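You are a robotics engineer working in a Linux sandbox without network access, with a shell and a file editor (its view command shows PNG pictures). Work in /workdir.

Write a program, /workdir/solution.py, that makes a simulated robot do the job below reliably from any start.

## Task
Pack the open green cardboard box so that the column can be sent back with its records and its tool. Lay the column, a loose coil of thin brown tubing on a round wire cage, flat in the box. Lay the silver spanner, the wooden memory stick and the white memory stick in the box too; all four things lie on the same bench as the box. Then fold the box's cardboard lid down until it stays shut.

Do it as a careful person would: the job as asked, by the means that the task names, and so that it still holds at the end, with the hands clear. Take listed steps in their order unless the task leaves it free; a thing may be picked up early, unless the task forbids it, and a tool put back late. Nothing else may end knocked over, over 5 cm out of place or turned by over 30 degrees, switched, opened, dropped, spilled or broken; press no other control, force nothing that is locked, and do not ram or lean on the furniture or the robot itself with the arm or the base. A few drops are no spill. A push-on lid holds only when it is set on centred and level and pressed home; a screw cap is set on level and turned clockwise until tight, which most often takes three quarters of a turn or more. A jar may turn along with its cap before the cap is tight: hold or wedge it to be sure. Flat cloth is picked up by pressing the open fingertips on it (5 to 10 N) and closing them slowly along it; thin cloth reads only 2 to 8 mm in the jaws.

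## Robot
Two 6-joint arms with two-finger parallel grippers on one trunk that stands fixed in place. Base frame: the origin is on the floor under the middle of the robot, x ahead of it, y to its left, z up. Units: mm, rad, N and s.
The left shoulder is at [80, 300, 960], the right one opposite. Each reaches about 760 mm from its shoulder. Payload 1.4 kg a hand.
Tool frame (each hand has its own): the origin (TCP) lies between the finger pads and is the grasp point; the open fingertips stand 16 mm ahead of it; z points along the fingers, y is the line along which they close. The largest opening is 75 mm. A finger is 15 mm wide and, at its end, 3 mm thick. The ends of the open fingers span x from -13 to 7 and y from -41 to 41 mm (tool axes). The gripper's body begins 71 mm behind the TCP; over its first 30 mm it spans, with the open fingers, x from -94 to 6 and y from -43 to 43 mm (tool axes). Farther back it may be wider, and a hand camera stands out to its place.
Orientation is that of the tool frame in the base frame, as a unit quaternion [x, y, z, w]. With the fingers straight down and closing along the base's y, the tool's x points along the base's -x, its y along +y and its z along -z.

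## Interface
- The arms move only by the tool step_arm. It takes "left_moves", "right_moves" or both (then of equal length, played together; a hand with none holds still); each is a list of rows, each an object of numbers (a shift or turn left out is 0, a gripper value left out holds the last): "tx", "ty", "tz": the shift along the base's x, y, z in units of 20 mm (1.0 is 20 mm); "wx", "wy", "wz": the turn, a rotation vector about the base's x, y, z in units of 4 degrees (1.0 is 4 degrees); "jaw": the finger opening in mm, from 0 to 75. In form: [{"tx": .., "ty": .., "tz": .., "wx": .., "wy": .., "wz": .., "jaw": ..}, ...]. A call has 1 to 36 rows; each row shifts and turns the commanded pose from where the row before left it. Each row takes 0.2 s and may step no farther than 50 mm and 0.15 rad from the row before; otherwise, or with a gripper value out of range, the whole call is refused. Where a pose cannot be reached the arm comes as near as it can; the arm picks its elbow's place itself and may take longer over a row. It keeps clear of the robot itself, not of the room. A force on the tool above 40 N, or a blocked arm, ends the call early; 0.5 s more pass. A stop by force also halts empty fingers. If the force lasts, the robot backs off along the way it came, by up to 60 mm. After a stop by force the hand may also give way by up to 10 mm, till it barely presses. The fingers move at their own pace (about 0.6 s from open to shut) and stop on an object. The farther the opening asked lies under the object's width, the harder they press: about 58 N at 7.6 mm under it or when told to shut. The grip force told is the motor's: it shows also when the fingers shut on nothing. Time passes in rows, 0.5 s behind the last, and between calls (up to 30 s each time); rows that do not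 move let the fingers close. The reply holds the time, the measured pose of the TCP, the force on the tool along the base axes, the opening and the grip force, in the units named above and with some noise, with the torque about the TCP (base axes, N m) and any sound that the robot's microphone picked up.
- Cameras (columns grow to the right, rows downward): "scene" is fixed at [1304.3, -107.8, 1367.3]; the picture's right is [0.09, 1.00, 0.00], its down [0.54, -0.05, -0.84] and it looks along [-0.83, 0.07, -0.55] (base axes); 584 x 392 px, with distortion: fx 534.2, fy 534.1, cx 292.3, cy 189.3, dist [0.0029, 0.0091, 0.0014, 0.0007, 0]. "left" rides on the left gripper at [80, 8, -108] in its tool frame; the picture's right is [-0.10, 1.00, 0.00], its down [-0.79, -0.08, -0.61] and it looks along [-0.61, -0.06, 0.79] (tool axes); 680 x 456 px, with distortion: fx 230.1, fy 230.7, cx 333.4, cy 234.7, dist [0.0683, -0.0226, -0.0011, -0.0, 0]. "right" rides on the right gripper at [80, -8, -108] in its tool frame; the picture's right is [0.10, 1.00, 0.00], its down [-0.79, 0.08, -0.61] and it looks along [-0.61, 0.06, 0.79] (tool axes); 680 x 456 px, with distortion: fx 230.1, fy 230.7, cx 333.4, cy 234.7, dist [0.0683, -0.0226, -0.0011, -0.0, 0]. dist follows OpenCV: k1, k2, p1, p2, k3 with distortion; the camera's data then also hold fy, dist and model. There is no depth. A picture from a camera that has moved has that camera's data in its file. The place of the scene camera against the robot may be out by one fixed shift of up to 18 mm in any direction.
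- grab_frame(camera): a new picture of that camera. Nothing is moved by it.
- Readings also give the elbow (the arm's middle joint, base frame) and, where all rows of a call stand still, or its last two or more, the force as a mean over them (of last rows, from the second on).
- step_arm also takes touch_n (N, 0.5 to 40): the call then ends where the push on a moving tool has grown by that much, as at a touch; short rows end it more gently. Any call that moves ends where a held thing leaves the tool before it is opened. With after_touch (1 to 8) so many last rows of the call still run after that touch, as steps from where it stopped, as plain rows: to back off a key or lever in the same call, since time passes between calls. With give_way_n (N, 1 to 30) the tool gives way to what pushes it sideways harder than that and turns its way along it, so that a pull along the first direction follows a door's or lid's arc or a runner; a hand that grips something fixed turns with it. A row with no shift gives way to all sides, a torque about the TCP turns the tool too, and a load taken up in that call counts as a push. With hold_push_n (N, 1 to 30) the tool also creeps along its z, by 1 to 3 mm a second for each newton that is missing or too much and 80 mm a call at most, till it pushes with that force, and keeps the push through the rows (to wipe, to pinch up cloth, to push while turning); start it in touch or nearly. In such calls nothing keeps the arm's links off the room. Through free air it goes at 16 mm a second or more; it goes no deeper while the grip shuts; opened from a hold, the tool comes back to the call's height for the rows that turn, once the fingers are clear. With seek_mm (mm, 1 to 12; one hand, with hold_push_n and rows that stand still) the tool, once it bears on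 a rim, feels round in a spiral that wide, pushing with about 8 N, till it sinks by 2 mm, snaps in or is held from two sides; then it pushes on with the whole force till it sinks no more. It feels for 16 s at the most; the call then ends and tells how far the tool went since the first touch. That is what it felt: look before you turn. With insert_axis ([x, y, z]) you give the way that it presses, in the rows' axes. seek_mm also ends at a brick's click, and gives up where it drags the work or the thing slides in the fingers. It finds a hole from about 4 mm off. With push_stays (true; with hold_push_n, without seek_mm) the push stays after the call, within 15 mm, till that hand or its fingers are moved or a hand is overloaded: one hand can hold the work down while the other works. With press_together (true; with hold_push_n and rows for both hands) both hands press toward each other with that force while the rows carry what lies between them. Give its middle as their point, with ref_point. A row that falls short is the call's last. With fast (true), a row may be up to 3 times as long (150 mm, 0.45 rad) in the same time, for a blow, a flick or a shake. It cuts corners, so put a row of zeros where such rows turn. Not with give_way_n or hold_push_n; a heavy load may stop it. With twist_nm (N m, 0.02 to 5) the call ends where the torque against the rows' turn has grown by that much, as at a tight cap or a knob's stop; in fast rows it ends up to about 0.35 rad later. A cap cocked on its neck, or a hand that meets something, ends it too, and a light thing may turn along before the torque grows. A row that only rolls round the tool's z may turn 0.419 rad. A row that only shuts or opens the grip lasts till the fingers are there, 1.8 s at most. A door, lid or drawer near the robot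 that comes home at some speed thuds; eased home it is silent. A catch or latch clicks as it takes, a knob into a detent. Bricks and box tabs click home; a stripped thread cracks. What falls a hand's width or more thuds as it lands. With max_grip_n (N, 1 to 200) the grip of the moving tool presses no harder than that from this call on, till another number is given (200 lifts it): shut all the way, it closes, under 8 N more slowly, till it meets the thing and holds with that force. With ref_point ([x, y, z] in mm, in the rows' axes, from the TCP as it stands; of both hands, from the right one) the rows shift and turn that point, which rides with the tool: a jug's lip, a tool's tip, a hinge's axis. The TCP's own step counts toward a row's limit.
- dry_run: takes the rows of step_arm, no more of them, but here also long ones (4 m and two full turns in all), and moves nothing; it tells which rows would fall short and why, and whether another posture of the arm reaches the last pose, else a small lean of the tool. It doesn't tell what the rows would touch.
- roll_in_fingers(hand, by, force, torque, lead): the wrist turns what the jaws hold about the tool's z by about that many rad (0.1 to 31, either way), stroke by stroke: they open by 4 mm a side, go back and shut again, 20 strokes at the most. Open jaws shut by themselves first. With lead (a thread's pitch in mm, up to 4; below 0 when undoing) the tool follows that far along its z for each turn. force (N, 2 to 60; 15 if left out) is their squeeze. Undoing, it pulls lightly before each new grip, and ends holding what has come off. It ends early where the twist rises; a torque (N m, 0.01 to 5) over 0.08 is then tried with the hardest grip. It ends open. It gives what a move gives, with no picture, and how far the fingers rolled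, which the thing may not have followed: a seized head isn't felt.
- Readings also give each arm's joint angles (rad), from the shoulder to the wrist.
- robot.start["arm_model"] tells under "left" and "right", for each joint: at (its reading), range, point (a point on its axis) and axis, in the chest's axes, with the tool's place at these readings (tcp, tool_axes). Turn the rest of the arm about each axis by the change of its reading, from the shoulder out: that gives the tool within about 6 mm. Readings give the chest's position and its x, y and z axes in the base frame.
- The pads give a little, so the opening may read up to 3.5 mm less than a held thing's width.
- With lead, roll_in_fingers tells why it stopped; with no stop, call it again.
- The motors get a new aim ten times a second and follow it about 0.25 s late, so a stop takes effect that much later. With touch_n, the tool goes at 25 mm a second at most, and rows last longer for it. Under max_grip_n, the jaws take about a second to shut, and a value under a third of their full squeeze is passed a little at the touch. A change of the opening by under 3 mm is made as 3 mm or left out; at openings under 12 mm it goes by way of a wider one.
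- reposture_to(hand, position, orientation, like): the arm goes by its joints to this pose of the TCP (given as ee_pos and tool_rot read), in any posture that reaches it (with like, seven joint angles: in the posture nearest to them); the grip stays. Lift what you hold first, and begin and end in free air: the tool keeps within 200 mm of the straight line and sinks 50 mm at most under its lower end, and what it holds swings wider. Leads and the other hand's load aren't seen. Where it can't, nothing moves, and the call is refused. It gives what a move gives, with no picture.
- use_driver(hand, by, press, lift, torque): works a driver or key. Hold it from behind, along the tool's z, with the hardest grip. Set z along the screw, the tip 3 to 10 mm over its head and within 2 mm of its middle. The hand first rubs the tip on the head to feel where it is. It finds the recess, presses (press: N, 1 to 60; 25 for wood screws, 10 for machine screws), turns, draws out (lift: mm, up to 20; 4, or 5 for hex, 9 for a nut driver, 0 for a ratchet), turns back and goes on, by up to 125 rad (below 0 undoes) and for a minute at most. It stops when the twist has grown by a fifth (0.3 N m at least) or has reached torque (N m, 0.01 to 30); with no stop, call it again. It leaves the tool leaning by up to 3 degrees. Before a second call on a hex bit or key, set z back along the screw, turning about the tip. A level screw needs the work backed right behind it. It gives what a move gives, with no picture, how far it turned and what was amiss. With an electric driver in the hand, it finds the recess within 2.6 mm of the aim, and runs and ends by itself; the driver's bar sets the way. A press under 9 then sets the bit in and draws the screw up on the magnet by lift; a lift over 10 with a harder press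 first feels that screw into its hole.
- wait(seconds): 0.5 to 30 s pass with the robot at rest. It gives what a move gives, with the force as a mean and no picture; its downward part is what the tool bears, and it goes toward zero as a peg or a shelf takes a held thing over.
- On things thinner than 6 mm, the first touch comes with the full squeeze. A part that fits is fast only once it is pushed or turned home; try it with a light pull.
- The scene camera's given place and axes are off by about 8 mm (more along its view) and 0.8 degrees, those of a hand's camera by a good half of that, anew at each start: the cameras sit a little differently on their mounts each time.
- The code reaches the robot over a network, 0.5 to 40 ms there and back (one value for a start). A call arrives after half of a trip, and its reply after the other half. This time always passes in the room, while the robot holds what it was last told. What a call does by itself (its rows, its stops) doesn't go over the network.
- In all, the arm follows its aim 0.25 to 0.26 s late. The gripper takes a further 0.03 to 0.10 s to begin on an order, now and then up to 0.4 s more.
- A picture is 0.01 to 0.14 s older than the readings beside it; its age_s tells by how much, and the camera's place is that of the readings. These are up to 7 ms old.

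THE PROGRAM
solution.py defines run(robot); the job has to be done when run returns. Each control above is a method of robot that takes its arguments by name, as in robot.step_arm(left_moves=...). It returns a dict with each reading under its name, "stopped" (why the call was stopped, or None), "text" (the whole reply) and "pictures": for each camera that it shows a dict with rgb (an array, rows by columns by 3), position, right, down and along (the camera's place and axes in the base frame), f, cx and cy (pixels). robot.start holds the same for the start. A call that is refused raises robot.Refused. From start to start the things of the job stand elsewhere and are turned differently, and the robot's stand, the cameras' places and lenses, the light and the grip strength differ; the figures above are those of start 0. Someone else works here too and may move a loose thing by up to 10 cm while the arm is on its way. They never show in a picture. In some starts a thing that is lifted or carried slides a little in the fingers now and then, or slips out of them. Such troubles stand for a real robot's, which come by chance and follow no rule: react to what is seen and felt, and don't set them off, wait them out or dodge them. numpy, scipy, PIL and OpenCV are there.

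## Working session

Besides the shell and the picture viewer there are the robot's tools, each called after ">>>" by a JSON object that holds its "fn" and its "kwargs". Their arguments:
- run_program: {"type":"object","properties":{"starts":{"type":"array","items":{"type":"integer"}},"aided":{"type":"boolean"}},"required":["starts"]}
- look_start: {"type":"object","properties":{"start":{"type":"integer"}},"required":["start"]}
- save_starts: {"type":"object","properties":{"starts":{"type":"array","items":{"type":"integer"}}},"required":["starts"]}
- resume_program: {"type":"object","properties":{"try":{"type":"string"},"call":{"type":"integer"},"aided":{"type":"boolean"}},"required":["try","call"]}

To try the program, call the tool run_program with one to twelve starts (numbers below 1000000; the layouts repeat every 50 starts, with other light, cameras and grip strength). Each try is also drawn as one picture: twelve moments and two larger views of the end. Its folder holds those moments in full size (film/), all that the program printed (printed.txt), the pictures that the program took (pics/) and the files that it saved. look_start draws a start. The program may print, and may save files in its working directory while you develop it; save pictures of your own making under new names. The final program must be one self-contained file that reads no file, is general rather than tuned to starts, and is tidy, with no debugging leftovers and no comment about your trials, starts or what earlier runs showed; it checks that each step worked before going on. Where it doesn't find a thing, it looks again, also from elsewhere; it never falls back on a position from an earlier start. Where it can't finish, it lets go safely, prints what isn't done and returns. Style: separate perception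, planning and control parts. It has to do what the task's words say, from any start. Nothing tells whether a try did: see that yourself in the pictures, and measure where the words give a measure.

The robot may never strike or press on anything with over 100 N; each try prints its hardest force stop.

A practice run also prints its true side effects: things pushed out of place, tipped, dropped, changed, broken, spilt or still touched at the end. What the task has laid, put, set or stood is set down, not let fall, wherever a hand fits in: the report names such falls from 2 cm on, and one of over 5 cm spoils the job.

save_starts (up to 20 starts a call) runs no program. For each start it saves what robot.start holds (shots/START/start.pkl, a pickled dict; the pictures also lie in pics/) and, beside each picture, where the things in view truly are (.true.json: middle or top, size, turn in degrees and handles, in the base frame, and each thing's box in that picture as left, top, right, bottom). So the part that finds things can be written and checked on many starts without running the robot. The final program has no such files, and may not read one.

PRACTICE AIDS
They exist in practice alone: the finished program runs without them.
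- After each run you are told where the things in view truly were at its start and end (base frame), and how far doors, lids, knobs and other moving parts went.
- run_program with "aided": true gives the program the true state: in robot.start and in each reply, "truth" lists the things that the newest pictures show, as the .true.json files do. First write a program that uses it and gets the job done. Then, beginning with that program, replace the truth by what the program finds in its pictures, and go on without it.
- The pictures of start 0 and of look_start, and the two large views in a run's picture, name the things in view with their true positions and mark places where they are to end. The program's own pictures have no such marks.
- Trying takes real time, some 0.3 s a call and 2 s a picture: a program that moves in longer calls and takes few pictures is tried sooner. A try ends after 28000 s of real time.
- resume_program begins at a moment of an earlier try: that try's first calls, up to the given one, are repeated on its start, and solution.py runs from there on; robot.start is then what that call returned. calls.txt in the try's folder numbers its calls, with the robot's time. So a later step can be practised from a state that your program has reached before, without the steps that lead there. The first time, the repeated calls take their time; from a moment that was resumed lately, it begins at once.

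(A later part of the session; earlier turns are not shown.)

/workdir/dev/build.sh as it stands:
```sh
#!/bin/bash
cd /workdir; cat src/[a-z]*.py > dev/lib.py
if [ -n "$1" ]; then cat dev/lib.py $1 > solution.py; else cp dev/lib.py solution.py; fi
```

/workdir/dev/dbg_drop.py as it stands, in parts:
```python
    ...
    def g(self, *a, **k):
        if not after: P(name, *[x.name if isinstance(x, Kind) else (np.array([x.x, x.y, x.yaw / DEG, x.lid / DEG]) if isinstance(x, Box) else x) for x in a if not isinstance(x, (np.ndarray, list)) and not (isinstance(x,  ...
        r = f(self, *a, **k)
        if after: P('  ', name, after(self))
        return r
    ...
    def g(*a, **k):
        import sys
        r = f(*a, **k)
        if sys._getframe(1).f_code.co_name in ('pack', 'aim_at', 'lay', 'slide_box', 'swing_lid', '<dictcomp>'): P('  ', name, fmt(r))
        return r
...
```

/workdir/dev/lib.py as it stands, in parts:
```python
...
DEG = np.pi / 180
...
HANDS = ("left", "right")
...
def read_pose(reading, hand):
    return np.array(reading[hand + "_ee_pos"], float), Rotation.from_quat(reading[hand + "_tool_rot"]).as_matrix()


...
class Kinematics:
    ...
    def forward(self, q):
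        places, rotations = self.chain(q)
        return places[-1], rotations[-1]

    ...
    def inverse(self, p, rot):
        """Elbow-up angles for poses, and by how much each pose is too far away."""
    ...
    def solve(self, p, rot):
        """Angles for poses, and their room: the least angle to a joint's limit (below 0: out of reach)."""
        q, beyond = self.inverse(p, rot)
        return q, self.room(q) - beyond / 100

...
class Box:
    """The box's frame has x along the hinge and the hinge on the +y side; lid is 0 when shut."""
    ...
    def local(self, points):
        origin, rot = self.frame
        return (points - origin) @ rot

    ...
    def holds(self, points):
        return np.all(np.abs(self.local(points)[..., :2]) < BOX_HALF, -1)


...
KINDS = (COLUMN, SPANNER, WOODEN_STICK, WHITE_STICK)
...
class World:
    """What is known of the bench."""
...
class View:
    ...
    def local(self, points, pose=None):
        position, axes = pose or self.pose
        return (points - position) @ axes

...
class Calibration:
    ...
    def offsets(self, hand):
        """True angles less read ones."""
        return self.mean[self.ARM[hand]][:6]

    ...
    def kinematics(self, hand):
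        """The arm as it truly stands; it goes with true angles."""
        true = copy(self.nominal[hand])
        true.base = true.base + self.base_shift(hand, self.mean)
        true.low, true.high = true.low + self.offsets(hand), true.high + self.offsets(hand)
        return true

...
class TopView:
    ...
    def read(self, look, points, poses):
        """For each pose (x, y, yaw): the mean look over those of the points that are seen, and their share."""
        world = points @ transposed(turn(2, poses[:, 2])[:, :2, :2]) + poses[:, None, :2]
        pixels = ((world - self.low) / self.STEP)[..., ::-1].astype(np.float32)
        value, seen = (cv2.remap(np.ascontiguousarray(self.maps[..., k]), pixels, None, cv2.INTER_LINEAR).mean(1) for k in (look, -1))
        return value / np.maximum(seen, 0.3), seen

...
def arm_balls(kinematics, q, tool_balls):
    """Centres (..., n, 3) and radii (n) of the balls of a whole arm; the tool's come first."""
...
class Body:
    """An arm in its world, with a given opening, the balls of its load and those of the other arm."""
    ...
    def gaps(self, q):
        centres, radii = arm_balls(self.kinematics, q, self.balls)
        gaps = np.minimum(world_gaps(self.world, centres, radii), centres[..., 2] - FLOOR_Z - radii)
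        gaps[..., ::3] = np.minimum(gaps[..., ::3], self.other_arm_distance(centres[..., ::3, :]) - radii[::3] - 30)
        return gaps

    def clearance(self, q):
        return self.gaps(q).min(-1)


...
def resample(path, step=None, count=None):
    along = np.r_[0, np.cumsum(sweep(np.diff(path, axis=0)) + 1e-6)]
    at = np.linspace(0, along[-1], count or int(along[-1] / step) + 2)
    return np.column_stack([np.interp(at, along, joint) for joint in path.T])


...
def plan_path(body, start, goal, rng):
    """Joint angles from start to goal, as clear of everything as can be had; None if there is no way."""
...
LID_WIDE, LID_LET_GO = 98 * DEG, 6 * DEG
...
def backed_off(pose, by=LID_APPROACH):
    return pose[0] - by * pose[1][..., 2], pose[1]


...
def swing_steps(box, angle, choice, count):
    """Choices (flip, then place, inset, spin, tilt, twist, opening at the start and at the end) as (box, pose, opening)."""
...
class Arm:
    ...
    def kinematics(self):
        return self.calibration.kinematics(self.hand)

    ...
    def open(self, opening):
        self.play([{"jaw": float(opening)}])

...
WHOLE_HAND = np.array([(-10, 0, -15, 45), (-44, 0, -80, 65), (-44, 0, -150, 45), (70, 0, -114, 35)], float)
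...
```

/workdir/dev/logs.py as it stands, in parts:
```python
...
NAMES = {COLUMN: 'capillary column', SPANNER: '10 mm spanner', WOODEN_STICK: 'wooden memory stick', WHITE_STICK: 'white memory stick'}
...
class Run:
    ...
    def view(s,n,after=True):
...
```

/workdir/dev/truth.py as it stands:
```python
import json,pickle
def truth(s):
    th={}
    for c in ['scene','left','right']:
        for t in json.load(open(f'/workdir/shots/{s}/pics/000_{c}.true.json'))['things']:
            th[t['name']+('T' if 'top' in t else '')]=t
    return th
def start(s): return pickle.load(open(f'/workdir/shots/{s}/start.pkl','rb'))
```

>>> {"fn": "run_program", "kwargs": {"starts": [50,111,101,115,112,130,121,105,133,122,103,116], "aided": true}}

```text
start 50: the program ran to its end; ended at 282 s after 208 calls; force stops 0; side effects: none; picture: runs/022_start50/film.png
truly, at the start (base frame, mm): capillary column middle [661.0, 278.0, 767.0], turned 115.0 degrees; column box top [600.0, -25.0, 753.0], turned -22.0 degrees; wooden memory stick middle [510.0, -304.0, 755.0], turned 107.0 degrees; white memory stick middle [516.0, -450.0, 754.0], turned -115.0 degrees; 10 mm spanner middle [618.0, -279.0, 753.0], turned 57.0 degrees; column box lid middle [633.0, 57.0, 955.0], turned to 79.9 degrees (shut 0.0, open 100.0); column box middle [600.0, -25.0, 799.0], turned -22.0 degrees
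truly, at the end (base frame, mm): capillary column middle [648.0, -42.0, 771.0], turned 43.0 degrees; white memory stick middle [542.0, -77.0, 758.0], turned -22.0 degrees; column box lid middle [600.0, -25.0, 849.0], turned to -0.0 degrees (shut 0.0, open 100.0)
truly, parts that move: column box lid turns from 0 (shut) to 100 (open) degrees: 79.9 at the start, -0 to 79.9 on the way, -0 at the end; vortex switch turns from -10 (shut) to 10 (open) degrees: -10 at the start, -10 to -10 on the way, -10 at the end
Setback: the spanner is not where it was seen
The box is packed and shut.

start 111: the program ran to its end; ended at 270 s after 209 calls; force stops 0; side effects: none; picture: runs/022_start111/film.png
truly, at the start (base frame, mm): capillary column middle [501.0, 324.0, 767.0], turned 101.0 degrees; column box top [578.0, -4.0, 753.0], turned -99.0 degrees; wooden memory stick middle [434.0, -313.0, 755.0], turned 116.0 degrees; white memory stick middle [407.0, -230.0, 754.0], turned 9.0 degrees; 10 mm spanner middle [513.0, -381.0, 753.0], turned -98.0 degrees; column box lid middle [666.0, -18.0, 955.0], turned to 79.9 degrees (shut 0.0, open 100.0); column box middle [578.0, -4.0, 799.0], turned -99.0 degrees; headspace cap middle [805.0, -310.0, 821.0], turned -90.0 degrees; headspace vial middle [805.0, -310.0, 787.0], turned -90.0 degrees; headspace cap middle [813.0, -362.0, 821.0], turned -90.0 degrees; headspace cap middle [805.0, -414.0, 821.0], turned -90.0 degrees; vial cap middle [804.0, -193.0, 782.0], turned -90.0 degrees; headspace vial middle [813.0, -362.0, 787.0], turned -90.0 degrees; headspace vial middle [805.0, -414.0, 787.0], turned -90.0 degrees; vial cap middle [804.0, -150.0, 782.0], turned -90.0 degrees
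truly, at the end (base frame, mm): capillary column middle [578.0, 28.0, 771.0], turned 166.0 degrees; white memory stick middle [574.0, -122.0, 758.0], turned -3.0 degrees; column box lid middle [576.0, -4.0, 849.0], turned to -0.0 degrees (shut 0.0, open 100.0)
truly, parts that move: column box lid turns from 0 (shut) to 100 (open) degrees: 79.9 at the start, -0 to 79.9 on the way, -0 at the end
The box is packed and shut.

start 101: the program ran to its end; ended at 385 s after 268 calls; force stops 0; side effects: none; picture: runs/022_start101/film.png
truly, at the start (base frame, mm): capillary column middle [610.0, 363.0, 767.0], turned -173.0 degrees; column box top [659.0, 25.0, 753.0], turned 85.0 degrees; wooden memory stick middle [445.0, -121.0, 755.0], turned 5.0 degrees; white memory stick middle [474.0, -374.0, 754.0], turned -26.0 degrees; 10 mm spanner middle [656.0, -248.0, 753.0], turned 105.0 degrees; column box lid middle [571.0, 32.0, 955.0], turned to 79.9 degrees (shut 0.0, open 100.0); column box middle [659.0, 25.0, 799.0], turned 85.0 degrees
truly, at the end (base frame, mm): white memory stick middle [633.0, -51.0, 758.0], turned -4.0 degrees; column box lid middle [655.0, 28.0, 849.0], turned to -0.0 degrees (shut 0.0, open 100.0); microfibre cloth middle [563.0, -762.0, 753.0], its own corners [[464.0, -660.0, 753.0], [459.0, -854.0, 753.0], [655.0, -861.0, 753.0], [660.0, -666.0, 754.0]], 100% lying open
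truly, parts that move: column box lid turns from 0 (shut) to 100 (open) degrees: 79.9 at the start, -0 to 98.8 on the way, -0 at the end; vortex cup slides from 0 (shut) to 3 (open) mm: -0 at the start, -0 to -0 on the way, -0 at the end
The box is packed and shut.

start 115: the program ran to its end; ended at 394 s after 276 calls; force stops 0; side effects: none; picture: runs/022_start115/film.png
truly, at the start (base frame, mm): capillary column middle [514.0, 442.0, 767.0], turned -169.0 degrees; column box top [596.0, 44.0, 753.0], turned 173.0 degrees; wooden memory stick middle [448.0, -292.0, 755.0], turned 53.0 degrees; white memory stick middle [388.0, -212.0, 754.0], turned -101.0 degrees; 10 mm spanner middle [540.0, -306.0, 753.0], turned -119.0 degrees; column box lid middle [585.0, -44.0, 955.0], turned to 79.9 degrees (shut 0.0, open 100.0); column box middle [596.0, 44.0, 799.0], turned 173.0 degrees; headspace cap middle [805.0, -314.0, 821.0], turned -90.0 degrees; headspace vial middle [805.0, -314.0, 787.0], turned -90.0 degrees; headspace cap middle [805.0, -210.0, 821.0], turned -90.0 degrees; headspace cap middle [813.0, -262.0, 821.0], turned -90.0 degrees; headspace vial middle [805.0, -210.0, 787.0], turned -90.0 degrees; headspace vial middle [813.0, -262.0, 787.0], turned -90.0 degrees; lab beaker middle [815.0, -400.0, 797.0], turned -90.0 degrees; vial cap middle [804.0, -150.0, 782.0], turned -90.0 degrees
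truly, at the end (base frame, mm): column box lid middle [594.0, 40.0, 849.0], turned to -0.0 degrees (shut 0.0, open 100.0); microfibre cloth middle [513.0, -762.0, 753.0], its own corners [[414.0, -660.0, 753.0], [409.0, -854.0, 753.0], [605.0, -861.0, 753.0], [610.0, -666.0, 754.0]], 100% lying open
truly, parts that move: column box lid turns from 0 (shut) to 100 (open) degrees: 79.9 at the start, -0 to 96.6 on the way, -0 at the end
The box is packed and shut.

start 112: the program ran to its end; ended at 362 s after 249 calls; force stops 0; side effects: none; picture: runs/022_start112/film.png
truly, at the start (base frame, mm): capillary column middle [422.0, 391.0, 767.0], turned -129.0 degrees; column box top [557.0, 28.0, 753.0], turned 3.0 degrees; wooden memory stick middle [368.0, -300.0, 755.0], turned 99.0 degrees; white memory stick middle [329.0, -245.0, 754.0], turned 179.0 degrees; 10 mm spanner middle [549.0, -309.0, 753.0], turned 152.0 degrees; column box lid middle [552.0, 117.0, 955.0], turned to 79.9 degrees (shut 0.0, open 100.0); column box middle [557.0, 28.0, 799.0], turned 3.0 degrees; headspace cap middle [755.0, -260.0, 821.0], turned -90.0 degrees; headspace cap middle [755.0, -364.0, 821.0], turned -90.0 degrees; headspace cap middle [763.0, -312.0, 821.0], turned -90.0 degrees; headspace vial middle [755.0, -260.0, 787.0], turned -90.0 degrees; headspace vial middle [755.0, -364.0, 787.0], turned -90.0 degrees; headspace vial middle [763.0, -312.0, 787.0], turned -90.0 degrees; vial cap middle [754.0, -200.0, 782.0], turned -90.0 degrees; vial cap middle [754.0, -143.0, 782.0], turned -90.0 degrees; lab beaker middle [765.0, -450.0, 797.0], turned -90.0 degrees
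truly, at the end (base frame, mm): white memory stick middle [462.0, 26.0, 760.0], turned -90.0 degrees; column box lid middle [552.0, 36.0, 849.0], turned to -0.0 degrees (shut 0.0, open 100.0); microfibre cloth middle [463.0, -812.0, 753.0], its own corners [[364.0, -710.0, 753.0], [359.0, -904.0, 753.0], [555.0, -911.0, 753.0], [560.0, -716.0, 754.0]], 100% lying open; headspace cap middle [755.0, -364.0, 821.0], turned -90.0 degrees
truly, parts that move: column box lid turns from 0 (shut) to 100 (open) degrees: 79.9 at the start, -0 to 100 on the way, -0 at the end; vortex cup slides from 0 (shut) to 3 (open) mm: -0 at the start, -0 to -0 on the way, -0 at the end; vortex switch turns from -10 (shut) to 10 (open) degrees: -10 at the start, -10 to -10 on the way, -10 at the end
Setback: the right arm is held up
Setback: the white memory stick is not where it was seen
The box is packed and shut.

start 130: the program ran to its end; ended at 270 s after 212 calls; force stops 0; side effects: none; picture: runs/022_start130/film.png
truly, at the start (base frame, mm): capillary column middle [534.0, 305.0, 767.0], turned -61.0 degrees; column box top [529.0, -10.0, 753.0], turned -74.0 degrees; wooden memory stick middle [345.0, -149.0, 755.0], turned -10.0 degrees; white memory stick middle [443.0, -317.0, 754.0], turned -103.0 degrees; 10 mm spanner middle [555.0, -317.0, 753.0], turned 138.0 degrees; column box lid middle [614.0, 14.0, 955.0], turned to 79.9 degrees (shut 0.0, open 100.0); column box middle [529.0, -10.0, 799.0], turned -74.0 degrees; headspace cap middle [755.0, -260.0, 821.0], turned -90.0 degrees; headspace cap middle [755.0, -364.0, 821.0], turned -90.0 degrees; headspace cap middle [763.0, -312.0, 821.0], turned -90.0 degrees; headspace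 vial middle [755.0, -260.0, 787.0], turned -90.0 degrees; headspace vial middle [755.0, -364.0, 787.0], turned -90.0 degrees; headspace vial middle [763.0, -312.0, 787.0], turned -90.0 degrees; vial cap middle [754.0, -200.0, 782.0], turned -90.0 degrees; lab beaker middle [765.0, -450.0, 797.0], turned -90.0 degrees; vial cap middle [797.0, -157.0, 782.0], turned -90.0 degrees
truly, at the end (base frame, mm): capillary column middle [510.0, 34.0, 771.0], turned -80.0 degrees; wooden memory stick middle [519.0, 15.0, 759.0], turned 22.0 degrees; white memory stick middle [530.0, -131.0, 758.0], turned 16.0 degrees; 10 mm spanner middle [521.0, -86.0, 757.0], turned 167.0 degrees; column box lid middle [529.0, -11.0, 849.0], turned to -0.0 degrees (shut 0.0, open 100.0); microfibre cloth middle [463.0, -812.0, 753.0], its own corners [[364.0, -710.0, 753.0], [359.0, -904.0, 753.0], [555.0, -911.0, 753.0], [560.0, -716.0, 754.0]], 100% lying open; headspace cap middle [755.0, -364.0, 821.0], turned -90.0 degrees
truly, parts that move: column box lid turns from 0 (shut) to 100 (open) degrees: 79.9 at the start, -0 to 79.9 on the way, -0 at the end; vortex switch turns from -10 (shut) to 10 (open) degrees: -10 at the start, -10 to -10 on the way, -10 at the end
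The box is packed and shut.

start 121: the program ran to its end; ended at 400 s after 278 calls; force stops 0; side effects: none; picture: runs/022_start121/film.png
truly, at the start (base frame, mm): capillary column middle [585.0, 282.0, 767.0], turned 106.0 degrees; column box top [666.0, -7.0, 753.0], turned -173.0 degrees; wooden memory stick middle [522.0, -194.0, 755.0], turned -72.0 degrees; white memory stick middle [618.0, -396.0, 754.0], turned 60.0 degrees; 10 mm spanner middle [556.0, -279.0, 753.0], turned 146.0 degrees; column box lid middle [677.0, -95.0, 955.0], turned to 79.9 degrees (shut 0.0, open 100.0); column box middle [666.0, -7.0, 799.0], turned -173.0 degrees
truly, at the end (base frame, mm): column box lid middle [667.0, -10.0, 849.0], turned to -0.0 degrees (shut 0.0, open 100.0)
truly, parts that move: column box lid turns from 0 (shut) to 100 (open) degrees: 79.9 at the start, -0 to 79.9 on the way, -0 at the end; vortex switch turns from -10 (shut) to 10 (open) degrees: -10 at the start, -10 to -10 on the way, -10 at the end
The box is packed and shut.

start 105: the program ran to its end; ended at 388 s after 272 calls; force stops 0; side effects: none; picture: runs/022_start105/film.png
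truly, at the start (base frame, mm): capillary column middle [635.0, 443.0, 767.0], turned 63.0 degrees; column box top [572.0, 24.0, 753.0], turned 155.0 degrees; wooden memory stick middle [451.0, -184.0, 755.0], turned -49.0 degrees; white memory stick middle [488.0, -349.0, 754.0], turned 45.0 degrees; 10 mm spanner middle [625.0, -307.0, 753.0], turned -45.0 degrees; column box lid middle [534.0, -56.0, 955.0], turned to 79.9 degrees (shut 0.0, open 100.0); column box middle [572.0, 24.0, 799.0], turned 155.0 degrees
truly, at the end (base frame, mm): column box lid middle [572.0, 26.0, 849.0], turned to -0.0 degrees (shut 0.0, open 100.0); microfibre cloth middle [563.0, -762.0, 753.0], its own corners [[464.0, -660.0, 753.0], [459.0, -854.0, 753.0], [655.0, -861.0, 753.0], [660.0, -666.0, 754.0]], 100% lying open
truly, parts that move: column box lid turns from 0 (shut) to 100 (open) degrees: 79.9 at the start, -0 to 96.9 on the way, -0 at the end; vortex switch turns from -10 (shut) to 10 (open) degrees: -10 at the start, -10 to -10 on the way, -10 at the end
The box is packed and shut.

start 133: the program ran to its end; ended at 369 s after 266 calls; force stops 0; side effects: none; picture: runs/022_start133/film.png
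truly, at the start (base frame, mm): capillary column middle [594.0, 414.0, 767.0], turned -148.0 degrees; column box top [619.0, 76.0, 753.0], turned -124.0 degrees; wooden memory stick middle [595.0, -156.0, 755.0], turned 150.0 degrees; white memory stick middle [585.0, -320.0, 754.0], turned -100.0 degrees; 10 mm spanner middle [677.0, -301.0, 753.0], turned -119.0 degrees; column box lid middle [693.0, 27.0, 955.0], turned to 79.9 degrees (shut 0.0, open 100.0)
truly, at the end (base frame, mm): capillary column middle [629.0, 101.0, 771.0], turned -159.0 degrees; wooden memory stick middle [620.0, 102.0, 759.0], turned 125.0 degrees; white memory stick middle [556.0, -22.0, 758.0], turned -35.0 degrees; 10 mm spanner middle [557.0, 25.0, 757.0], turned 151.0 degrees; column box lid middle [616.0, 74.0, 849.0], turned to -0.0 degrees (shut 0.0, open 100.0); microfibre cloth middle [563.0, -762.0, 753.0], its own corners [[464.0, -660.0, 753.0], [459.0, -854.0, 753.0], [655.0, -861.0, 753.0], [660.0, -666.0, 754.0]], 100% lying open
truly, parts that move: column box lid turns from 0 (shut) to 100 (open) degrees: 79.9 at the start, -0 to 79.9 on the way, -0 at the end; vortex cup slides from 0 (shut) to 3 (open) mm: -0 at the start, -0 to -0 on the way, -0 at the end; vortex switch turns from -10 (shut) to 10 (open) degrees: -10 at the start, -10 to -10 on the way, -10 at the end
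The box is packed and shut.

start 122: the program ran to its end; ended at 342 s after 241 calls; force stops 0; side effects: none; picture: runs/022_start122/film.png
truly, at the start (base frame, mm): capillary column middle [606.0, 371.0, 767.0], turned 97.0 degrees; column box top [530.0, 100.0, 753.0], turned -90.0 degrees; wooden memory stick middle [429.0, -89.0, 755.0], turned -115.0 degrees; white memory stick middle [400.0, -326.0, 754.0], turned 25.0 degrees; 10 mm spanner middle [578.0, -91.0, 753.0], turned 7.0 degrees; column box lid middle [619.0, 100.0, 955.0], turned to 79.9 degrees (shut 0.0, open 100.0); headspace cap middle [805.0, -264.0, 821.0], turned -90.0 degrees; headspace cap middle [813.0, -212.0, 821.0], turned -90.0 degrees; lab beaker middle [815.0, -350.0, 797.0], turned -90.0 degrees; headspace cap middle [805.0, -160.0, 821.0], turned -90.0 degrees; headspace vial middle [813.0, -212.0, 787.0], turned -90.0 degrees; column box middle [530.0, 100.0, 799.0], turned -90.0 degrees; headspace vial middle [805.0, -160.0, 787.0], turned -90.0 degrees; microfibre cloth middle [513.0, -712.0, 753.0], its own corners [[414.0, -610.0, 753.0], [409.0, -804.0, 753.0], [605.0, -811.0, 753.0], [610.0, -616.0, 754.0]], 100% lying open
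truly, at the end (base frame, mm): capillary column middle [532.0, 133.0, 771.0], turned 126.0 degrees; column box top [530.0, 100.0, 753.0], turned -89.0 degrees; wooden memory stick middle [522.0, 138.0, 759.0], turned -21.0 degrees; white memory stick middle [565.0, 128.0, 758.0], turned 144.0 degrees; 10 mm spanner middle [511.0, 19.0, 757.0], turned 0.0 degrees; column box lid middle [530.0, 100.0, 849.0], turned to -0.0 degrees (shut 0.0, open 100.0); microfibre cloth middle [513.0, -712.0, 753.0], its own corners [[414.0, -610.0, 753.0], [409.0, -804.0, 753.0], [605.0, -811.0, 753.0], [610.0, -616.0, 754.0]], 100% lying open; column box middle [530.0, 100.0, 799.0], turned -89.0 degrees
truly, parts that move: column box lid turns from 0 (shut) to 100 (open) degrees: 79.9 at the start, -0 to 79.9 on the way, -0 at the end; vortex cup slides from 0 (shut) to 3 (open) mm: -0 at the start, -0 to -0 on the way, -0 at the end
The box is packed and shut.

start 103: the program ran to its end; ended at 293 s after 217 calls; force stops 0; side effects: none; picture: runs/022_start103/film.png
truly, at the start (base frame, mm): capillary column middle [441.0, 377.0, 767.0], turned -100.0 degrees; column box top [508.0, 13.0, 753.0], turned -120.0 degrees; wooden memory stick middle [557.0, -227.0, 755.0], turned -156.0 degrees; white memory stick middle [489.0, -310.0, 754.0], turned 34.0 degrees; 10 mm spanner middle [603.0, -422.0, 753.0], turned 16.0 degrees; column box lid middle [585.0, -31.0, 955.0], turned to 79.9 degrees (shut 0.0, open 100.0); column box middle [508.0, 13.0, 799.0], turned -120.0 degrees; headspace cap middle [805.0, -260.0, 821.0], turned -90.0 degrees; headspace cap middle [805.0, -364.0, 821.0], turned -90.0 degrees; headspace cap middle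 [813.0, -312.0, 821.0], turned -90.0 degrees; headspace vial middle [805.0, -260.0, 787.0], turned -90.0 degrees; headspace vial middle [805.0, -364.0, 787.0], turned -90.0 degrees; headspace vial middle [813.0, -312.0, 787.0], turned -90.0 degrees; vial cap middle [804.0, -143.0, 782.0], turned -90.0 degrees
truly, at the end (base frame, mm): capillary column middle [526.0, 55.0, 771.0], turned -125.0 degrees; column box lid middle [508.0, 13.0, 849.0], turned to -0.0 degrees (shut 0.0, open 100.0)
truly, parts that move: column box lid turns from 0 (shut) to 100 (open) degrees: 79.9 at the start, -0 to 79.9 on the way, -0 at the end
The box is packed and shut.

start 116: the program ran to its end; ended at 358 s after 245 calls; force stops 0; side effects: none; picture: runs/022_start116/film.png
truly, at the start (base frame, mm): capillary column middle [605.0, 337.0, 767.0], turned 171.0 degrees; column box top [591.0, -100.0, 753.0], turned -134.0 degrees; wooden memory stick middle [491.0, -413.0, 755.0], turned -138.0 degrees; white memory stick middle [403.0, -440.0, 754.0], turned 94.0 degrees; 10 mm spanner middle [586.0, -439.0, 753.0], turned 60.0 degrees; column box lid middle [655.0, -162.0, 955.0], turned to 79.9 degrees (shut 0.0, open 100.0); column box middle [591.0, -100.0, 799.0], turned -134.0 degrees; headspace cap middle [805.0, -310.0, 821.0], turned -90.0 degrees; headspace vial middle [805.0, -310.0, 787.0], turned -90.0 degrees; vial cap middle [804.0, -250.0, 782.0], turned -90.0 degrees; headspace cap middle [813.0, -362.0, 821.0], turned -90.0 degrees; headspace cap middle [805.0, -414.0, 821.0], turned -90.0 degrees; headspace vial middle [813.0, -362.0, 787.0], turned -90.0 degrees; vial cap middle [804.0, -193.0, 782.0], turned -90.0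 degrees; headspace vial middle [805.0, -414.0, 787.0], turned -90.0 degrees; vial cap middle [804.0, -150.0, 782.0], turned -90.0 degrees
truly, at the end (base frame, mm): column box lid middle [587.0, -98.0, 849.0], turned to -0.0 degrees (shut 0.0, open 100.0)
truly, parts that move: column box lid turns from 0 (shut) to 100 (open) degrees: 79.9 at the start, -0 to 79.9 on the way, -0 at the end; vortex switch turns from -10 (shut) to 10 (open) degrees: -10 at the start, -10 to -10 on the way, -10 at the end
The box is packed and shut.
```

```bash
cd /workdir/dev; cat > audit.py <<'E'
from logs import *
import os
np.set_printoptions(precision=0,suppress=True,linewidth=200)
for d in sorted(glob.glob('/workdir/runs/%s_start*'%sys.argv[1])):
    r=Run(os.path.basename(d));last={}
    for e in r.log:
        th=e[3];b=th.get('column box') or th.get('column boxT')
        for k in KINDS:
            t=th.get(NAMES[k])
            if t and (k not in last or last[k][0]!=t): last[k]=(t,Box(*e[4][36:40]))
    s=''
    for k in KINDS:
        t,b=last[k];l=b.local(np.array(t['centre'],float));s+=f" {k.name[:3]} {l}{'' if b.holds(np.array(t['centre'],float)) and l[2]<753+k.size[2]/2+3 else ' !!!'}"
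    tr=open(d+'/trace.txt').read()
    print(d.split('/')[-1],s,'BIG',tr.count('BIGMISS'),'BAD',tr.count(' BAD '),'HEARD',[l.split('HEARD')[1] for l in tr.split('\n') if 'HEARD' in l])
E
python audit.py 022; grep -B14 -A3 SETBACK ../runs/022_start112/trace.txt | cut -c1-190;  grep -B7 -A6 SETBACK ../runs/022_start50/trace.txt | cut -c1-190
```

```text
022_start101  col [-19. -92. 771.] spa [-131. -168.  757.] !!! woo [-140. -121.  759.] !!! whi [-80.  20. 758.] BIG 5 BAD 6 HEARD [' thud']
022_start103  col [-45.  -5. 771.] spa [ 70. -19. 757.] woo [-33.  -1. 759.] whi [113. -16. 758.] BIG 0 BAD 4 HEARD [' thud']
022_start105  col [-88.  27. 771.] spa [-16. -83. 757.] woo [ 19. -38. 759.] whi [-87.  10. 758.] BIG 2 BAD 10 HEARD [' thud']
022_start111  col [-32.  -4. 771.] spa [ 81. -18. 757.] woo [-30. -13. 759.] whi [117.  16. 758.] BIG 1 BAD 6 HEARD [' thud']
022_start112  col [ 43.   7. 771.] spa [-70. -20. 757.] woo [ 27.  -2. 759.] whi [-90.  -4. 760.] !!! BIG 3 BAD 11 HEARD [' thud']
022_start115  col [-126.   -7.  771.] spa [-21. -69. 757.] woo [-118.  -21.  759.] whi [-152.   25.  758.] !!! BIG 3 BAD 7 HEARD [' thud']
022_start116  col [-10. 159. 771.] !!! spa [111. 143. 757.] !!! woo [ -4. 148. 759.] !!! whi [148. 182. 758.] !!! BIG 1 BAD 6 HEARD [' thud']
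022_start121  col [-150.  120.  771.] !!! spa [ 77. -26. 757.] woo [105.  62. 759.] whi [-135.  119.  758.] !!! BIG 3 BAD 7 HEARD [' thud']
022_start122  col [ -1.  27. 771.] spa [113.   7. 757.] woo [ -6.  17. 759.] whi [  4.  60. 758.] BIG 3 BAD 9 HEARD [' thud']
022_start130  col [-48.  -5. 771.] spa [ 70. -27. 757.] woo [-28.  -1. 759.] whi [116. -31. 758.] BIG 0 BAD 6 HEARD [' thud']
022_start133  col [-78.  79. 771.] spa [ 26.  62. 757.] woo [-73.  71. 759.] whi [ 65.  87. 758.] BIG 7 BAD 4 HEARD [' thud']
022_start50  col [ 50.   3. 771.] spa [-79. -17. 757.] woo [ 57.  -6. 759.] whi [-35. -69. 758.] BIG 1 BAD 4 HEARD [' thud']
[   32 c20 p12]    spot wooden memory stick ['s', 'l', 'r', 'l', 'l', 'r', 'r'] 0.93 [ 366.4 -304. ] err [-2.1 -1.4] yaw -0
[   32 c20 p12]    spot spanner ['s', 'l', 'r', 'l', 'l', 'r', 'r'] 0.85 [ 548.6 -312.5] err [-0.9 -1.3] yaw -0
[   32 c20 p12]    spot white memory stick ['s', 'l', 'r', 'l', 'l', 'r', 'r'] 0.43 [ 749.7 -410.6] err [ 420.3 -162.9] yaw 3
[   32 c20 p12] pack column
[   32 c22 p14]    fit left ok  n114 0.93 s3 err [-0.7 -2.2  0.2  0.1] off [-0.1  0.1 -0.   1.2 -0.9  1.7] doubt 2.0
[   32 c23 p15]    fit right ok  n143 0.96 s2 err [-0.6 -2.8  0.3  0.2] off [-0.4 -0.2  0.4  0.3 -1.1  3. ] doubt 2.5
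[   32 c23 p15]    spot column ['s', 'l', 'r'] 0.60 [421.4 389.2] err [1.8 1.7] yaw 0
[   32 c23 p15]    spot wooden memory stick ['s', 'l', 'r'] 0.76 [ 368.2 -306.9] err [-0.9 -3.2] yaw -1
[   32 c23 p15]    spot spanner ['s', 'l', 'r'] 0.74 [ 548.4 -314. ] err [-1.7 -2.1] yaw -1
[   32 c23 p15]    spot white memory stick ['s', 'l', 'r'] 0.35 [ 748.6 -411.3] err [ 418.8 -162.4] yaw -1
[   32 c23 p15]    plan_stage left (0.5, 1) 7
[   32 c23 p15] swing_lid 1.710422666954443
[   32 c23 p15]    plan_swing 2 [0.91, 0.47, 19.29, -3.12, 0.01, 0.01, 15.26, 0.47, 19.09, -3.11, -0.0, -0.0, 14.76]
[   32 c23 p15]    plan_swing 2 [0.73, 1.0, 10.66, -3.05, -0.0, 0.0, 14.99, 1.0, 15.05, -2.93, 0.0, -0.0, 15.03]
[   62 c25 p15] SETBACK the right arm is held up
[   62 c25 p15] recover
[   64 c26 p15]    BIGMISS right p [ 389.4  141.9 1060. ] miss [  0.6   0.1 -12.5] F [1.1, 1.3, -1.5] jaw 15.1
[   72 c28 p15]    travel right p [ 339.8 -450.7  968.4] miss [-0.2 -0.7 -1.6] F [0.0, -0.5, -0.9] jaw 74.8 clear 101 10s
--
[  252 c159 p54]    open right p [577.8  31.5 772.1] miss [1.2 1.1 3.1] F [2.1, 2.0, 3.6] jaw 34.9
[  258 c163 p54]    travel right p [609.4  24.1 892.4] miss [2.1 2.  6.1] F [2.8, 2.5, -1.3] jaw 75.0 clear 53 3s
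[  258 c165 p56]    fit right ok  n52 0.96 s3 err [-0.  -3.3 -0.2  0.3] off [-0.4  0.8 -0.7  1.1 -0.7  2.9] doubt 1.4
[  258 c165 p56]    spot wooden memory stick ['r'] 0.99 [581.3  30.9] err [2.3 3.3] yaw 0
[  258 c165 p56] pack white memory stick
[  258 c167 p58]    fit left ok  n96 0.97 s0 err [-0.  -3.5 -0.2  0.3] off [-0.   0.2 -0.3  1.6 -0.7  1.7] doubt 1.8
[  258 c168 p59]    fit right ok  n52 0.96 s1 err [ 0.  -3.5 -0.2  0.3] off [-0.4  0.8 -0.7  1.1 -0.7  2.8] doubt 1.4
[  258 c168 p59]    spot white memory stick ['s', 'l', 'r'] 0.54 [ 685.6 -411.1] err [ 357.5 -163.4] yaw 132
[  263 c169 p59]    travel right p [ 684.6 -341.5  842.8] miss [-2.8 -0.  -1.6] F [7.1, -0.1, 0.8] jaw 75.0 clear 50 5s
[  263 c171 p61]    fit right BAD n16 1.00 s2 err [-0.1 -3.5 -0.2  0.4] off [-0.3  0.8 -0.7  1.1 -0.7  2.8] doubt 1.8
[  263 c171 p61]    spot white memory stick ['r'] 0.00 None 
[  268 c172 p61]    travel right p [ 717.1 -361.4  929. ] miss [ 0.   0.3 -1.1] F [16.2, -3.2, 1.5] jaw 75.0 clear 61 6s
[  268 c174 p63]    fit right BAD n0 0.00 s0 err [-0.2 -3.5 -0.2  0.4] off [-0.3  0.8 -0.7  1.1 -0.7  2.8] doubt 2.0
[  268 c174 p63]    spot white memory stick ['r'] 0.00 None 
[  268 c174 p63] SETBACK the white memory stick is not where it was seen
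[  268 c174 p63] recover
[  273 c175 p63]    travel right p [ 341.1 -449.   973.2] miss [1.1 1.  3.3] F [2.6, 0.3, -1.9] jaw 75.0 clear 103 4s
[  273 c175 p63] pack white memory stick
[  116 c70 p31]    is_there None
[  117 c71 p31]    travel right p [ 606.1 -291.1  863.7] miss [ 2.6 -0.2  3.8] F [13.4, 0.2, 0.8] jaw 75.1 clear 58 2s
[  117 c73 p33]    fit right ok  n113 1.00 s3 err [ 0.  -1.3  0.4  0.4] off [-0.7  0.5  0.3 -0.7 -2.1 -2.3] doubt 1.6
[  117 c73 p33]    spot spanner ['r'] 0.00 None 
[  122 c74 p33]    travel right p [ 567.  -238.   886.6] miss [1.1 0.2 6.1] F [7.4, 0.6, 0.5] jaw 75.1 clear 60 5s
[  122 c76 p35]    fit right ok  n74 0.93 s4 err [ 0.  -1.6  0.3  0.3] off [-0.6  0.4  0.2 -0.9 -2.2 -2.3] doubt 1.5
[  122 c76 p35]    spot spanner ['r'] 0.00 None 
[  122 c76 p35] SETBACK the spanner is not where it was seen
[  122 c76 p35] recover
[  127 c77 p35]    travel right p [ 337.1 -448.3  965.7] miss [-2.9  1.6 -4.3] F [6.3, -2.3, 1.9] jaw 75.1 clear 107 4s
[  127 c77 p35] pack spanner
[  127 c79 p37]    fit left ok  n90 0.96 s0 err [-0.  -1.5  0.4  0.4] off [ 0.2  0.2  0.1  0.2 -0.3  0.6] doubt 2.3
[  127 c80 p38]    fit right ok  n135 0.97 s1 err [-0.1 -1.6  0.4  0.5] off [-0.6  0.5  0.2 -1.  -2.3 -2.4] doubt 2.2
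[  127 c80 p38]    spot wooden memory stick ['s', 'l', 'r'] 0.78 [ 512.1 -307.4] err [ 0.2 -1.1] yaw 0
```

```bash
cd /workdir/dev; sed -i 's/    for e in r.log:/    for e,nx in zip(r.log,r.log[1:]+r.log[-1:]):/; s/Box(\*e\[4\]\[36:40\])/Box(*nx[4][36:40])/' audit.py; python audit.py 022 | cut -c1-140; sed -n '/273 c175 p63. pack/,/pick/p' ../runs/022_start112/trace.txt | cut -c1-170; sed -n '24,28p' ../runs/022_start112/calls.txt | cut -c1-400; ls ../runs/022_start112/film; python - <<'E'
from logs import *
from truth import *
fr=pickle.load(open('front.pkl','rb'));print(type(fr), list(fr.items())[:3] if isinstance(fr,dict) else fr[:5])
E
```

```text
022_start101  col [ 44.   8. 771.] spa [-68. -67. 757.] woo [-77. -19. 759.] whi [-80.  19. 758.] BIG 5 BAD 6 HEARD [' thud']
022_start103  col [-45.  -5. 771.] spa [ 70. -19. 757.] woo [-33.  -1. 759.] whi [113. -16. 758.] BIG 0 BAD 4 HEARD [' thud']
022_start105  col [-53.   7. 771.] spa [ 69. -44. 757.] woo [ 73.  13. 759.] whi [-43.  -7. 758.] BIG 2 BAD 10 HEARD [' thud']
022_start111  col [-32.  -4. 771.] spa [ 81. -18. 757.] woo [-30. -13. 759.] whi [117.  16. 758.] BIG 1 BAD 6 HEARD [' thud']
022_start112  col [ 43.   8. 771.] spa [-69. -20. 757.] woo [ 27.  -2. 759.] whi [-90.  -4. 760.] !!! BIG 3 BAD 11 HEARD [' thud']
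022_start115  col [-32.   2. 771.] spa [ 88. -20. 757.] woo [-20.  -8. 759.] whi [-67.  24. 758.] BIG 3 BAD 7 HEARD [' thud']
022_start116  col [-40.  -3. 771.] spa [ 81. -18. 757.] woo [-34. -14. 759.] whi [118.  21. 758.] BIG 1 BAD 6 HEARD [' thud']
022_start121  col [-41.   2. 771.] spa [ 77. -26. 757.] woo [105.  62. 759.] whi [-25.   6. 758.] BIG 3 BAD 7 HEARD [' thud']
022_start122  col [-27.   4. 771.] spa [ 86. -18. 757.] woo [-33.  -6. 759.] whi [-22.  37. 758.] BIG 3 BAD 9 HEARD [' thud']
022_start130  col [-48.  -5. 771.] spa [ 70. -27. 757.] woo [-28.  -1. 759.] whi [116. -31. 758.] BIG 0 BAD 6 HEARD [' thud']
022_start133  col [-29.  -4. 771.] spa [ 75. -21. 757.] woo [-24. -12. 759.] whi [114.   5. 758.] BIG 7 BAD 4 HEARD [' thud']
022_start50  col [ 50.   3. 771.] spa [-79. -17. 757.] woo [ 57.  -6. 759.] whi [-35. -69. 758.] BIG 1 BAD 4 HEARD [' thud']
[  273 c175 p63] pack white memory stick
[  273 c177 p65]    fit left ok  n116 0.96 s1 err [-0.2 -3.4 -0.2  0.3] off [ 0.   0.1 -0.3  1.7 -0.6  1.7] doubt 1.6
[  273 c178 p66]    fit right ok  n137 0.98 s6 err [-0.5 -3.7 -0.2  0. ] off [-0.4  0.7 -0.8  1.  -0.9  2.8] doubt 2.2
[  273 c178 p66]    spot white memory stick ['s', 'l', 'r'] 0.71 [ 325.  -249.8] err [-2.5 -1.9] yaw -1
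[  273 c178 p66]    plan_stage right None 5
[  273 c178 p66] pick right white memory stick None
24 59.2 s step_arm
25 61.7 s step_arm
26 64.2 s step_arm
27 65.9 s step_arm
28 71.7 s step_arm
00_0s.png
01_24s.png
02_72s.png
03_117s.png
04_162s.png
05_195s.png
06_240s.png
07_273s.png
08_295s.png
09_325s.png
10_352s.png
11_362s.png
<class 'dict'> [(0, np.float64(420.0)), (1, np.float64(418.0)), (2, np.float64(372.0))]
```

View /workdir/runs/022_start112/film.png

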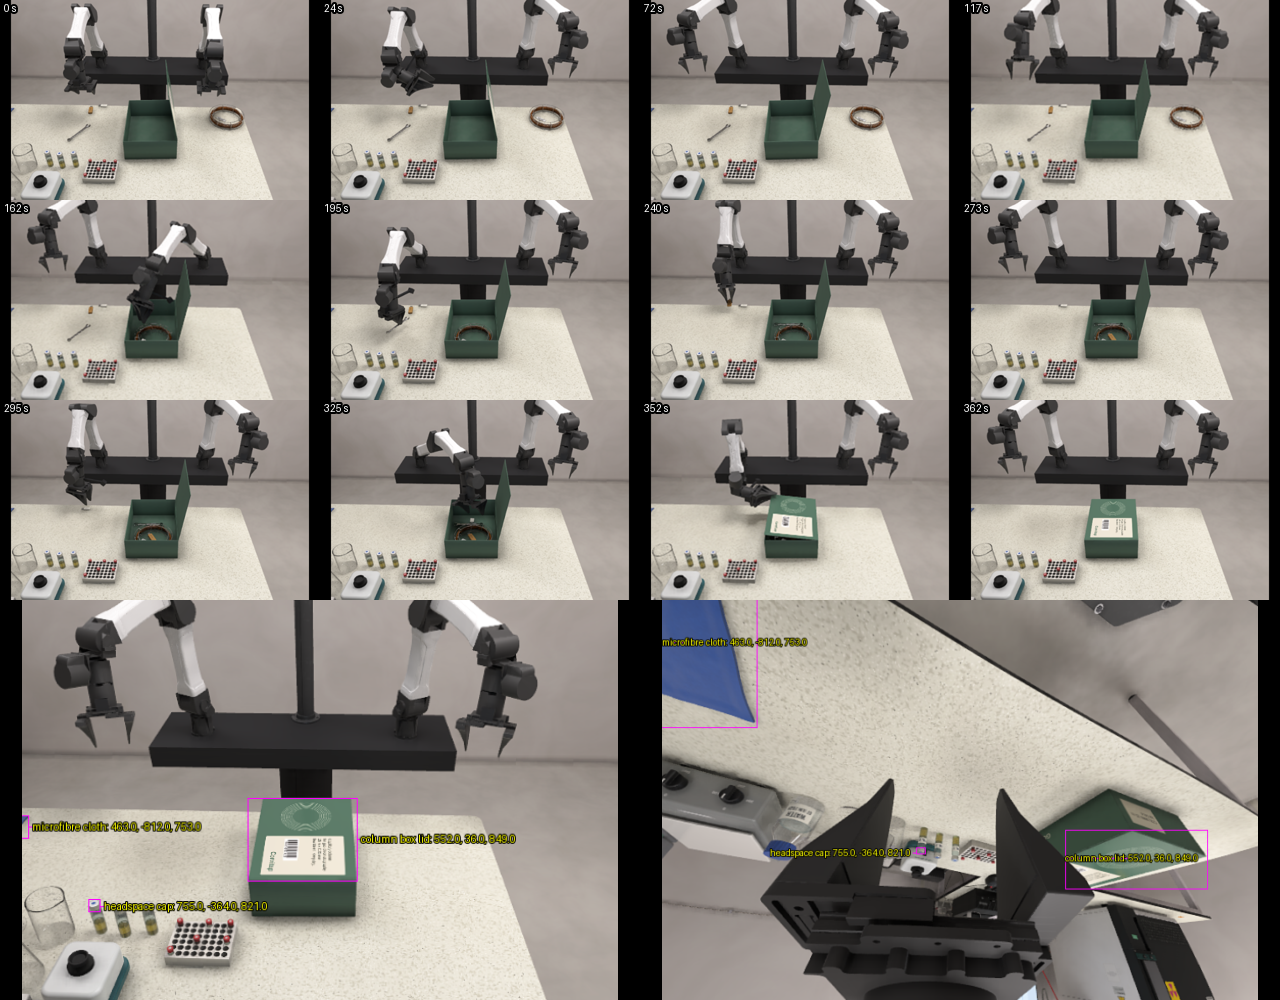

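```bash
cd /workdir/dev; cat > p1.py <<'E'
from logs import *
np.set_printoptions(precision=1,suppress=True,linewidth=200)
r=Run('022_start112');v=r.view(15);E=r.E;C=E.calibration;reading=r.log[14][2]
world=World(E.box,list(r.things.values()),320,E.box)
q={h:C.nominal[h].inverse(*read_pose(reading,h))[0]+C.offsets(h) for h in HANDS}
kin=C.kinematics('right');other=arm_balls(C.kinematics('left'),q['left'],WHOLE_HAND)
body=Body(kin,world,75,None,other)
choice=np.array([0.73, 1.0, 10.66, -3.05, -0.0, 0.0, 14.99, 1.0, 15.05, -2.93, 0.0, -0.0, 15.03])
_,pose,jaw=swing_steps(E.box,LID_WIDE,choice,2)[0]
goal,room=kin.solve(*backed_off(pose));print(E.box,backed_off(pose),q['right']/DEG,goal/DEG,room,body.clearance(goal))
for seed in range(8):
    rng=np.random.default_rng(seed);p=resample(plan_path(body,q['right'],goal,rng),5);g=body.clearance(p)
    print(len(p),g[::len(p)//24].round(0), np.argmin(body.gaps(p[np.argmin(g)])))
    if seed==0: print(kin.forward(p[::len(p)//14])[0])
E
OMP_NUM_THREADS=1 python p1.py; grep -h "travel" ../runs/0{19,22}_*/trace.txt | awk '{print $NF+0}' | sort -n | uniq -c | awk '{printf "%ss:%s ",$2,$1}'
```

```text
Box(x=np.float64(556.4122062212883), y=np.float64(25.226766085580117), yaw=np.float64(0.0574685229531048), lid=np.float64(1.397732190966869)) (array([358. , 111.3, 907.4]), array([[-0.1, -0.1,  1. ],
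       [ 0.2,  1. ,  0.1],
       [-1. ,  0.2, -0.1]])) [-27.1   5.9  85.7  78.2 -10.9 -46.3] [ 71.5  36.9 101.1 -34.8  66.7  22.1] 0.3515591803206084 39.36389212844399
244 [101. 101. 101. 101. 101. 101. 101. 100. 100. 100. 100.  81.  57.  41.  43.  51.  43.  30.  29.  30.  30.  33.  39.  42.  43.] 17
[[ 342.5 -448.2  970. ]
 [ 376.2 -424.3  958.1]
 [ 407.4 -393.3  947.7]
 [ 434.8 -355.8  938.8]
 [ 457.  -312.4  931.5]
 [ 472.8 -264.4  925.9]
 [ 481.5 -213.1  921.8]
 [ 482.2 -160.1  919.4]
 [ 474.2 -107.2  917.9]
 [ 455.8  -57.7  913.4]
 [ 428.4  -13.2  907.3]
 [ 399.7   37.4  906.5]
 [ 371.    72.3  886.8]
 [ 364.6  101.4  896.8]
 [ 360.5  110.2  905.6]]
255 [101. 101. 101. 101. 101. 101. 101. 101. 101. 101. 101. 101. 100. 100. 100. 100.  71.  47.  37.  37.  32.  30.  30.  27.  33.  37.] 18
251 [101. 101. 101. 101. 101. 101. 101. 101. 101. 101. 101. 101. 101. 101.  93.  66.  48.  39.  38.  29.  25.  22.  29.  34.  30.  39.] 18
247 [101. 101. 101. 101. 101. 101. 101. 101. 101. 100. 100. 100.  92.  81.  69.  53.  43.  39.  42.  43.  38.  33.  35.  27.  32.] 1
245 [101. 101. 101. 101. 101. 101. 101. 101. 101. 100. 100. 100. 100.  96.  82.  75.  77.  66.  62.  51.  38.  37.  34.  25.  38.] 1
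246 [101. 101. 101. 101. 101. 101. 101. 101. 101. 101. 101.  76.  57.  51.  51.  45.  39.  28.  32.  34.  32.  36.  40.  40.  43.] 17
247 [101. 101. 101. 101. 101. 101. 101. 100. 100. 100. 100.  85.  60.  42.  40.  53.  48.  38.  27.  32.  27.  29.  34.  40.  43.] 0
249 [101. 101. 101. 101. 101. 101. 101. 101. 101. 101. 101. 101. 100. 100. 100. 100.  69.  46.  38.  34.  27.  32.  32.  28.  34.] 18
1s:80 2s:105 3s:160 4s:128 5s:138 6s:107 7s:39 8s:40 9s:22 10s:21 11s:14 12s:17 13s:16 14s:15 15s:4 16s:4 17s:3 19s:2 21s:1 22s:2 24s:1 25s:1 27s:1 28s:1 29s:1 30s:1 31s:1 34s:1 36s:1 37s:2 38s:2 40s:4 41s:3 42s:4 43s:3 44s:1 
```

```bash
cd /workdir; sed -n 20,27p runs/022_start112/calls.txt; cat > solution.py <<'E'
def run(robot):
    print({k: v for k, v in robot.start.items() if k.startswith('right_')})
    robot.grab_frame(camera='scene'); robot.grab_frame(camera='left'); robot.grab_frame(camera='right')
E
```

```text
20 31.5 s grab_frame
21 38.8 s grab_frame
22 38.9 s grab_frame
23 39.0 s grab_frame
24 59.2 s step_arm
25 61.7 s step_arm
26 64.2 s step_arm
27 65.9 s step_arm
```

>>> {"fn": "resume_program", "kwargs": {"try": "022_start112", "call": 25, "aided": true}}

```text
start 112: the program ran to its end; ended at 62 s after 3 calls; force stops 0; side effects: column box lid is still touched; picture: runs/023_start112/film.png
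truly, at the start (base frame, mm): capillary column middle [422.0, 391.0, 767.0], turned -129.0 degrees; column box top [557.0, 28.0, 753.0], turned 3.0 degrees; wooden memory stick middle [368.0, -300.0, 755.0], turned 99.0 degrees; white memory stick middle [329.0, -245.0, 754.0], turned 179.0 degrees; 10 mm spanner middle [549.0, -309.0, 753.0], turned 152.0 degrees; column box lid middle [552.0, 117.0, 955.0], turned to 79.9 degrees (shut 0.0, open 100.0); column box middle [557.0, 28.0, 799.0], turned 3.0 degrees; headspace cap middle [755.0, -260.0, 821.0], turned -90.0 degrees; headspace cap middle [755.0, -364.0, 821.0], turned -90.0 degrees; headspace cap middle [763.0, -312.0, 821.0], turned -90.0 degrees; headspace vial middle [755.0, -260.0, 787.0], turned -90.0 degrees; headspace vial middle [755.0, -364.0, 787.0], turned -90.0 degrees; headspace vial middle [763.0, -312.0, 787.0], turned -90.0 degrees; vial cap middle [754.0, -200.0, 782.0], turned -90.0 degrees; vial cap middle [754.0, -143.0, 782.0], turned -90.0 degrees; lab beaker middle [765.0, -450.0, 797.0], turned -90.0 degrees
truly, at the end (base frame, mm): capillary column middle [422.0, 391.0, 767.0], turned -129.0 degrees; column box top [556.0, 29.0, 770.0], turned 4.0 degrees; wooden memory stick middle [368.0, -300.0, 755.0], turned 99.0 degrees; white memory stick middle [329.0, -245.0, 754.0], turned 179.0 degrees; 10 mm spanner middle [549.0, -309.0, 753.0], turned 152.0 degrees; column box lid middle [526.0, 150.0, 971.0], turned to 97.8 degrees (shut 0.0, open 100.0); column box middle [551.0, 29.0, 815.0], turned 4.0 degrees
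truly, parts that move: column box lid turns from 0 (shut) to 100 (open) degrees: 79.9 at the start, 79.9 to 97.8 on the way, 97.8 at the end
{'right_ee_pos': [383.5, 142.4, 1063.1], 'right_tool_rot': [0.149, 0.657, 0.248, 0.696], 'right_ft_force': [2.0, 2.2, 12.9], 'right_moment': [0.05, -0.14, -0.04], 'right_gripper_width': 15.8, 'right_grasp_force': 3.8, 'right_joint angles': [1.192, 0.463, 0.0, 1.869, -0.949, 2.634, 0.4], 'right_elbow': [111.0, -172.1, 1195.7]}
```

```bash
cd /workdir; dev/build.sh dev/dbg.py; ls runs/023_start112/pics; python - <<'E'
import cv2,glob,numpy as np
f=sorted(glob.glob('/workdir/runs/023_start112/pics/*.png'))
ims=[cv2.imread(x) for x in f][-3:]
ims=[cv2.resize(i,(int(i.shape[1]*456/i.shape[0]),456)) for i in ims]
cv2.imwrite('/workdir/view/s.png',np.hstack(ims))
E
```

```text
033_scene.json
033_scene.png
034_left.json
034_left.png
035_right.json
035_right.png
```

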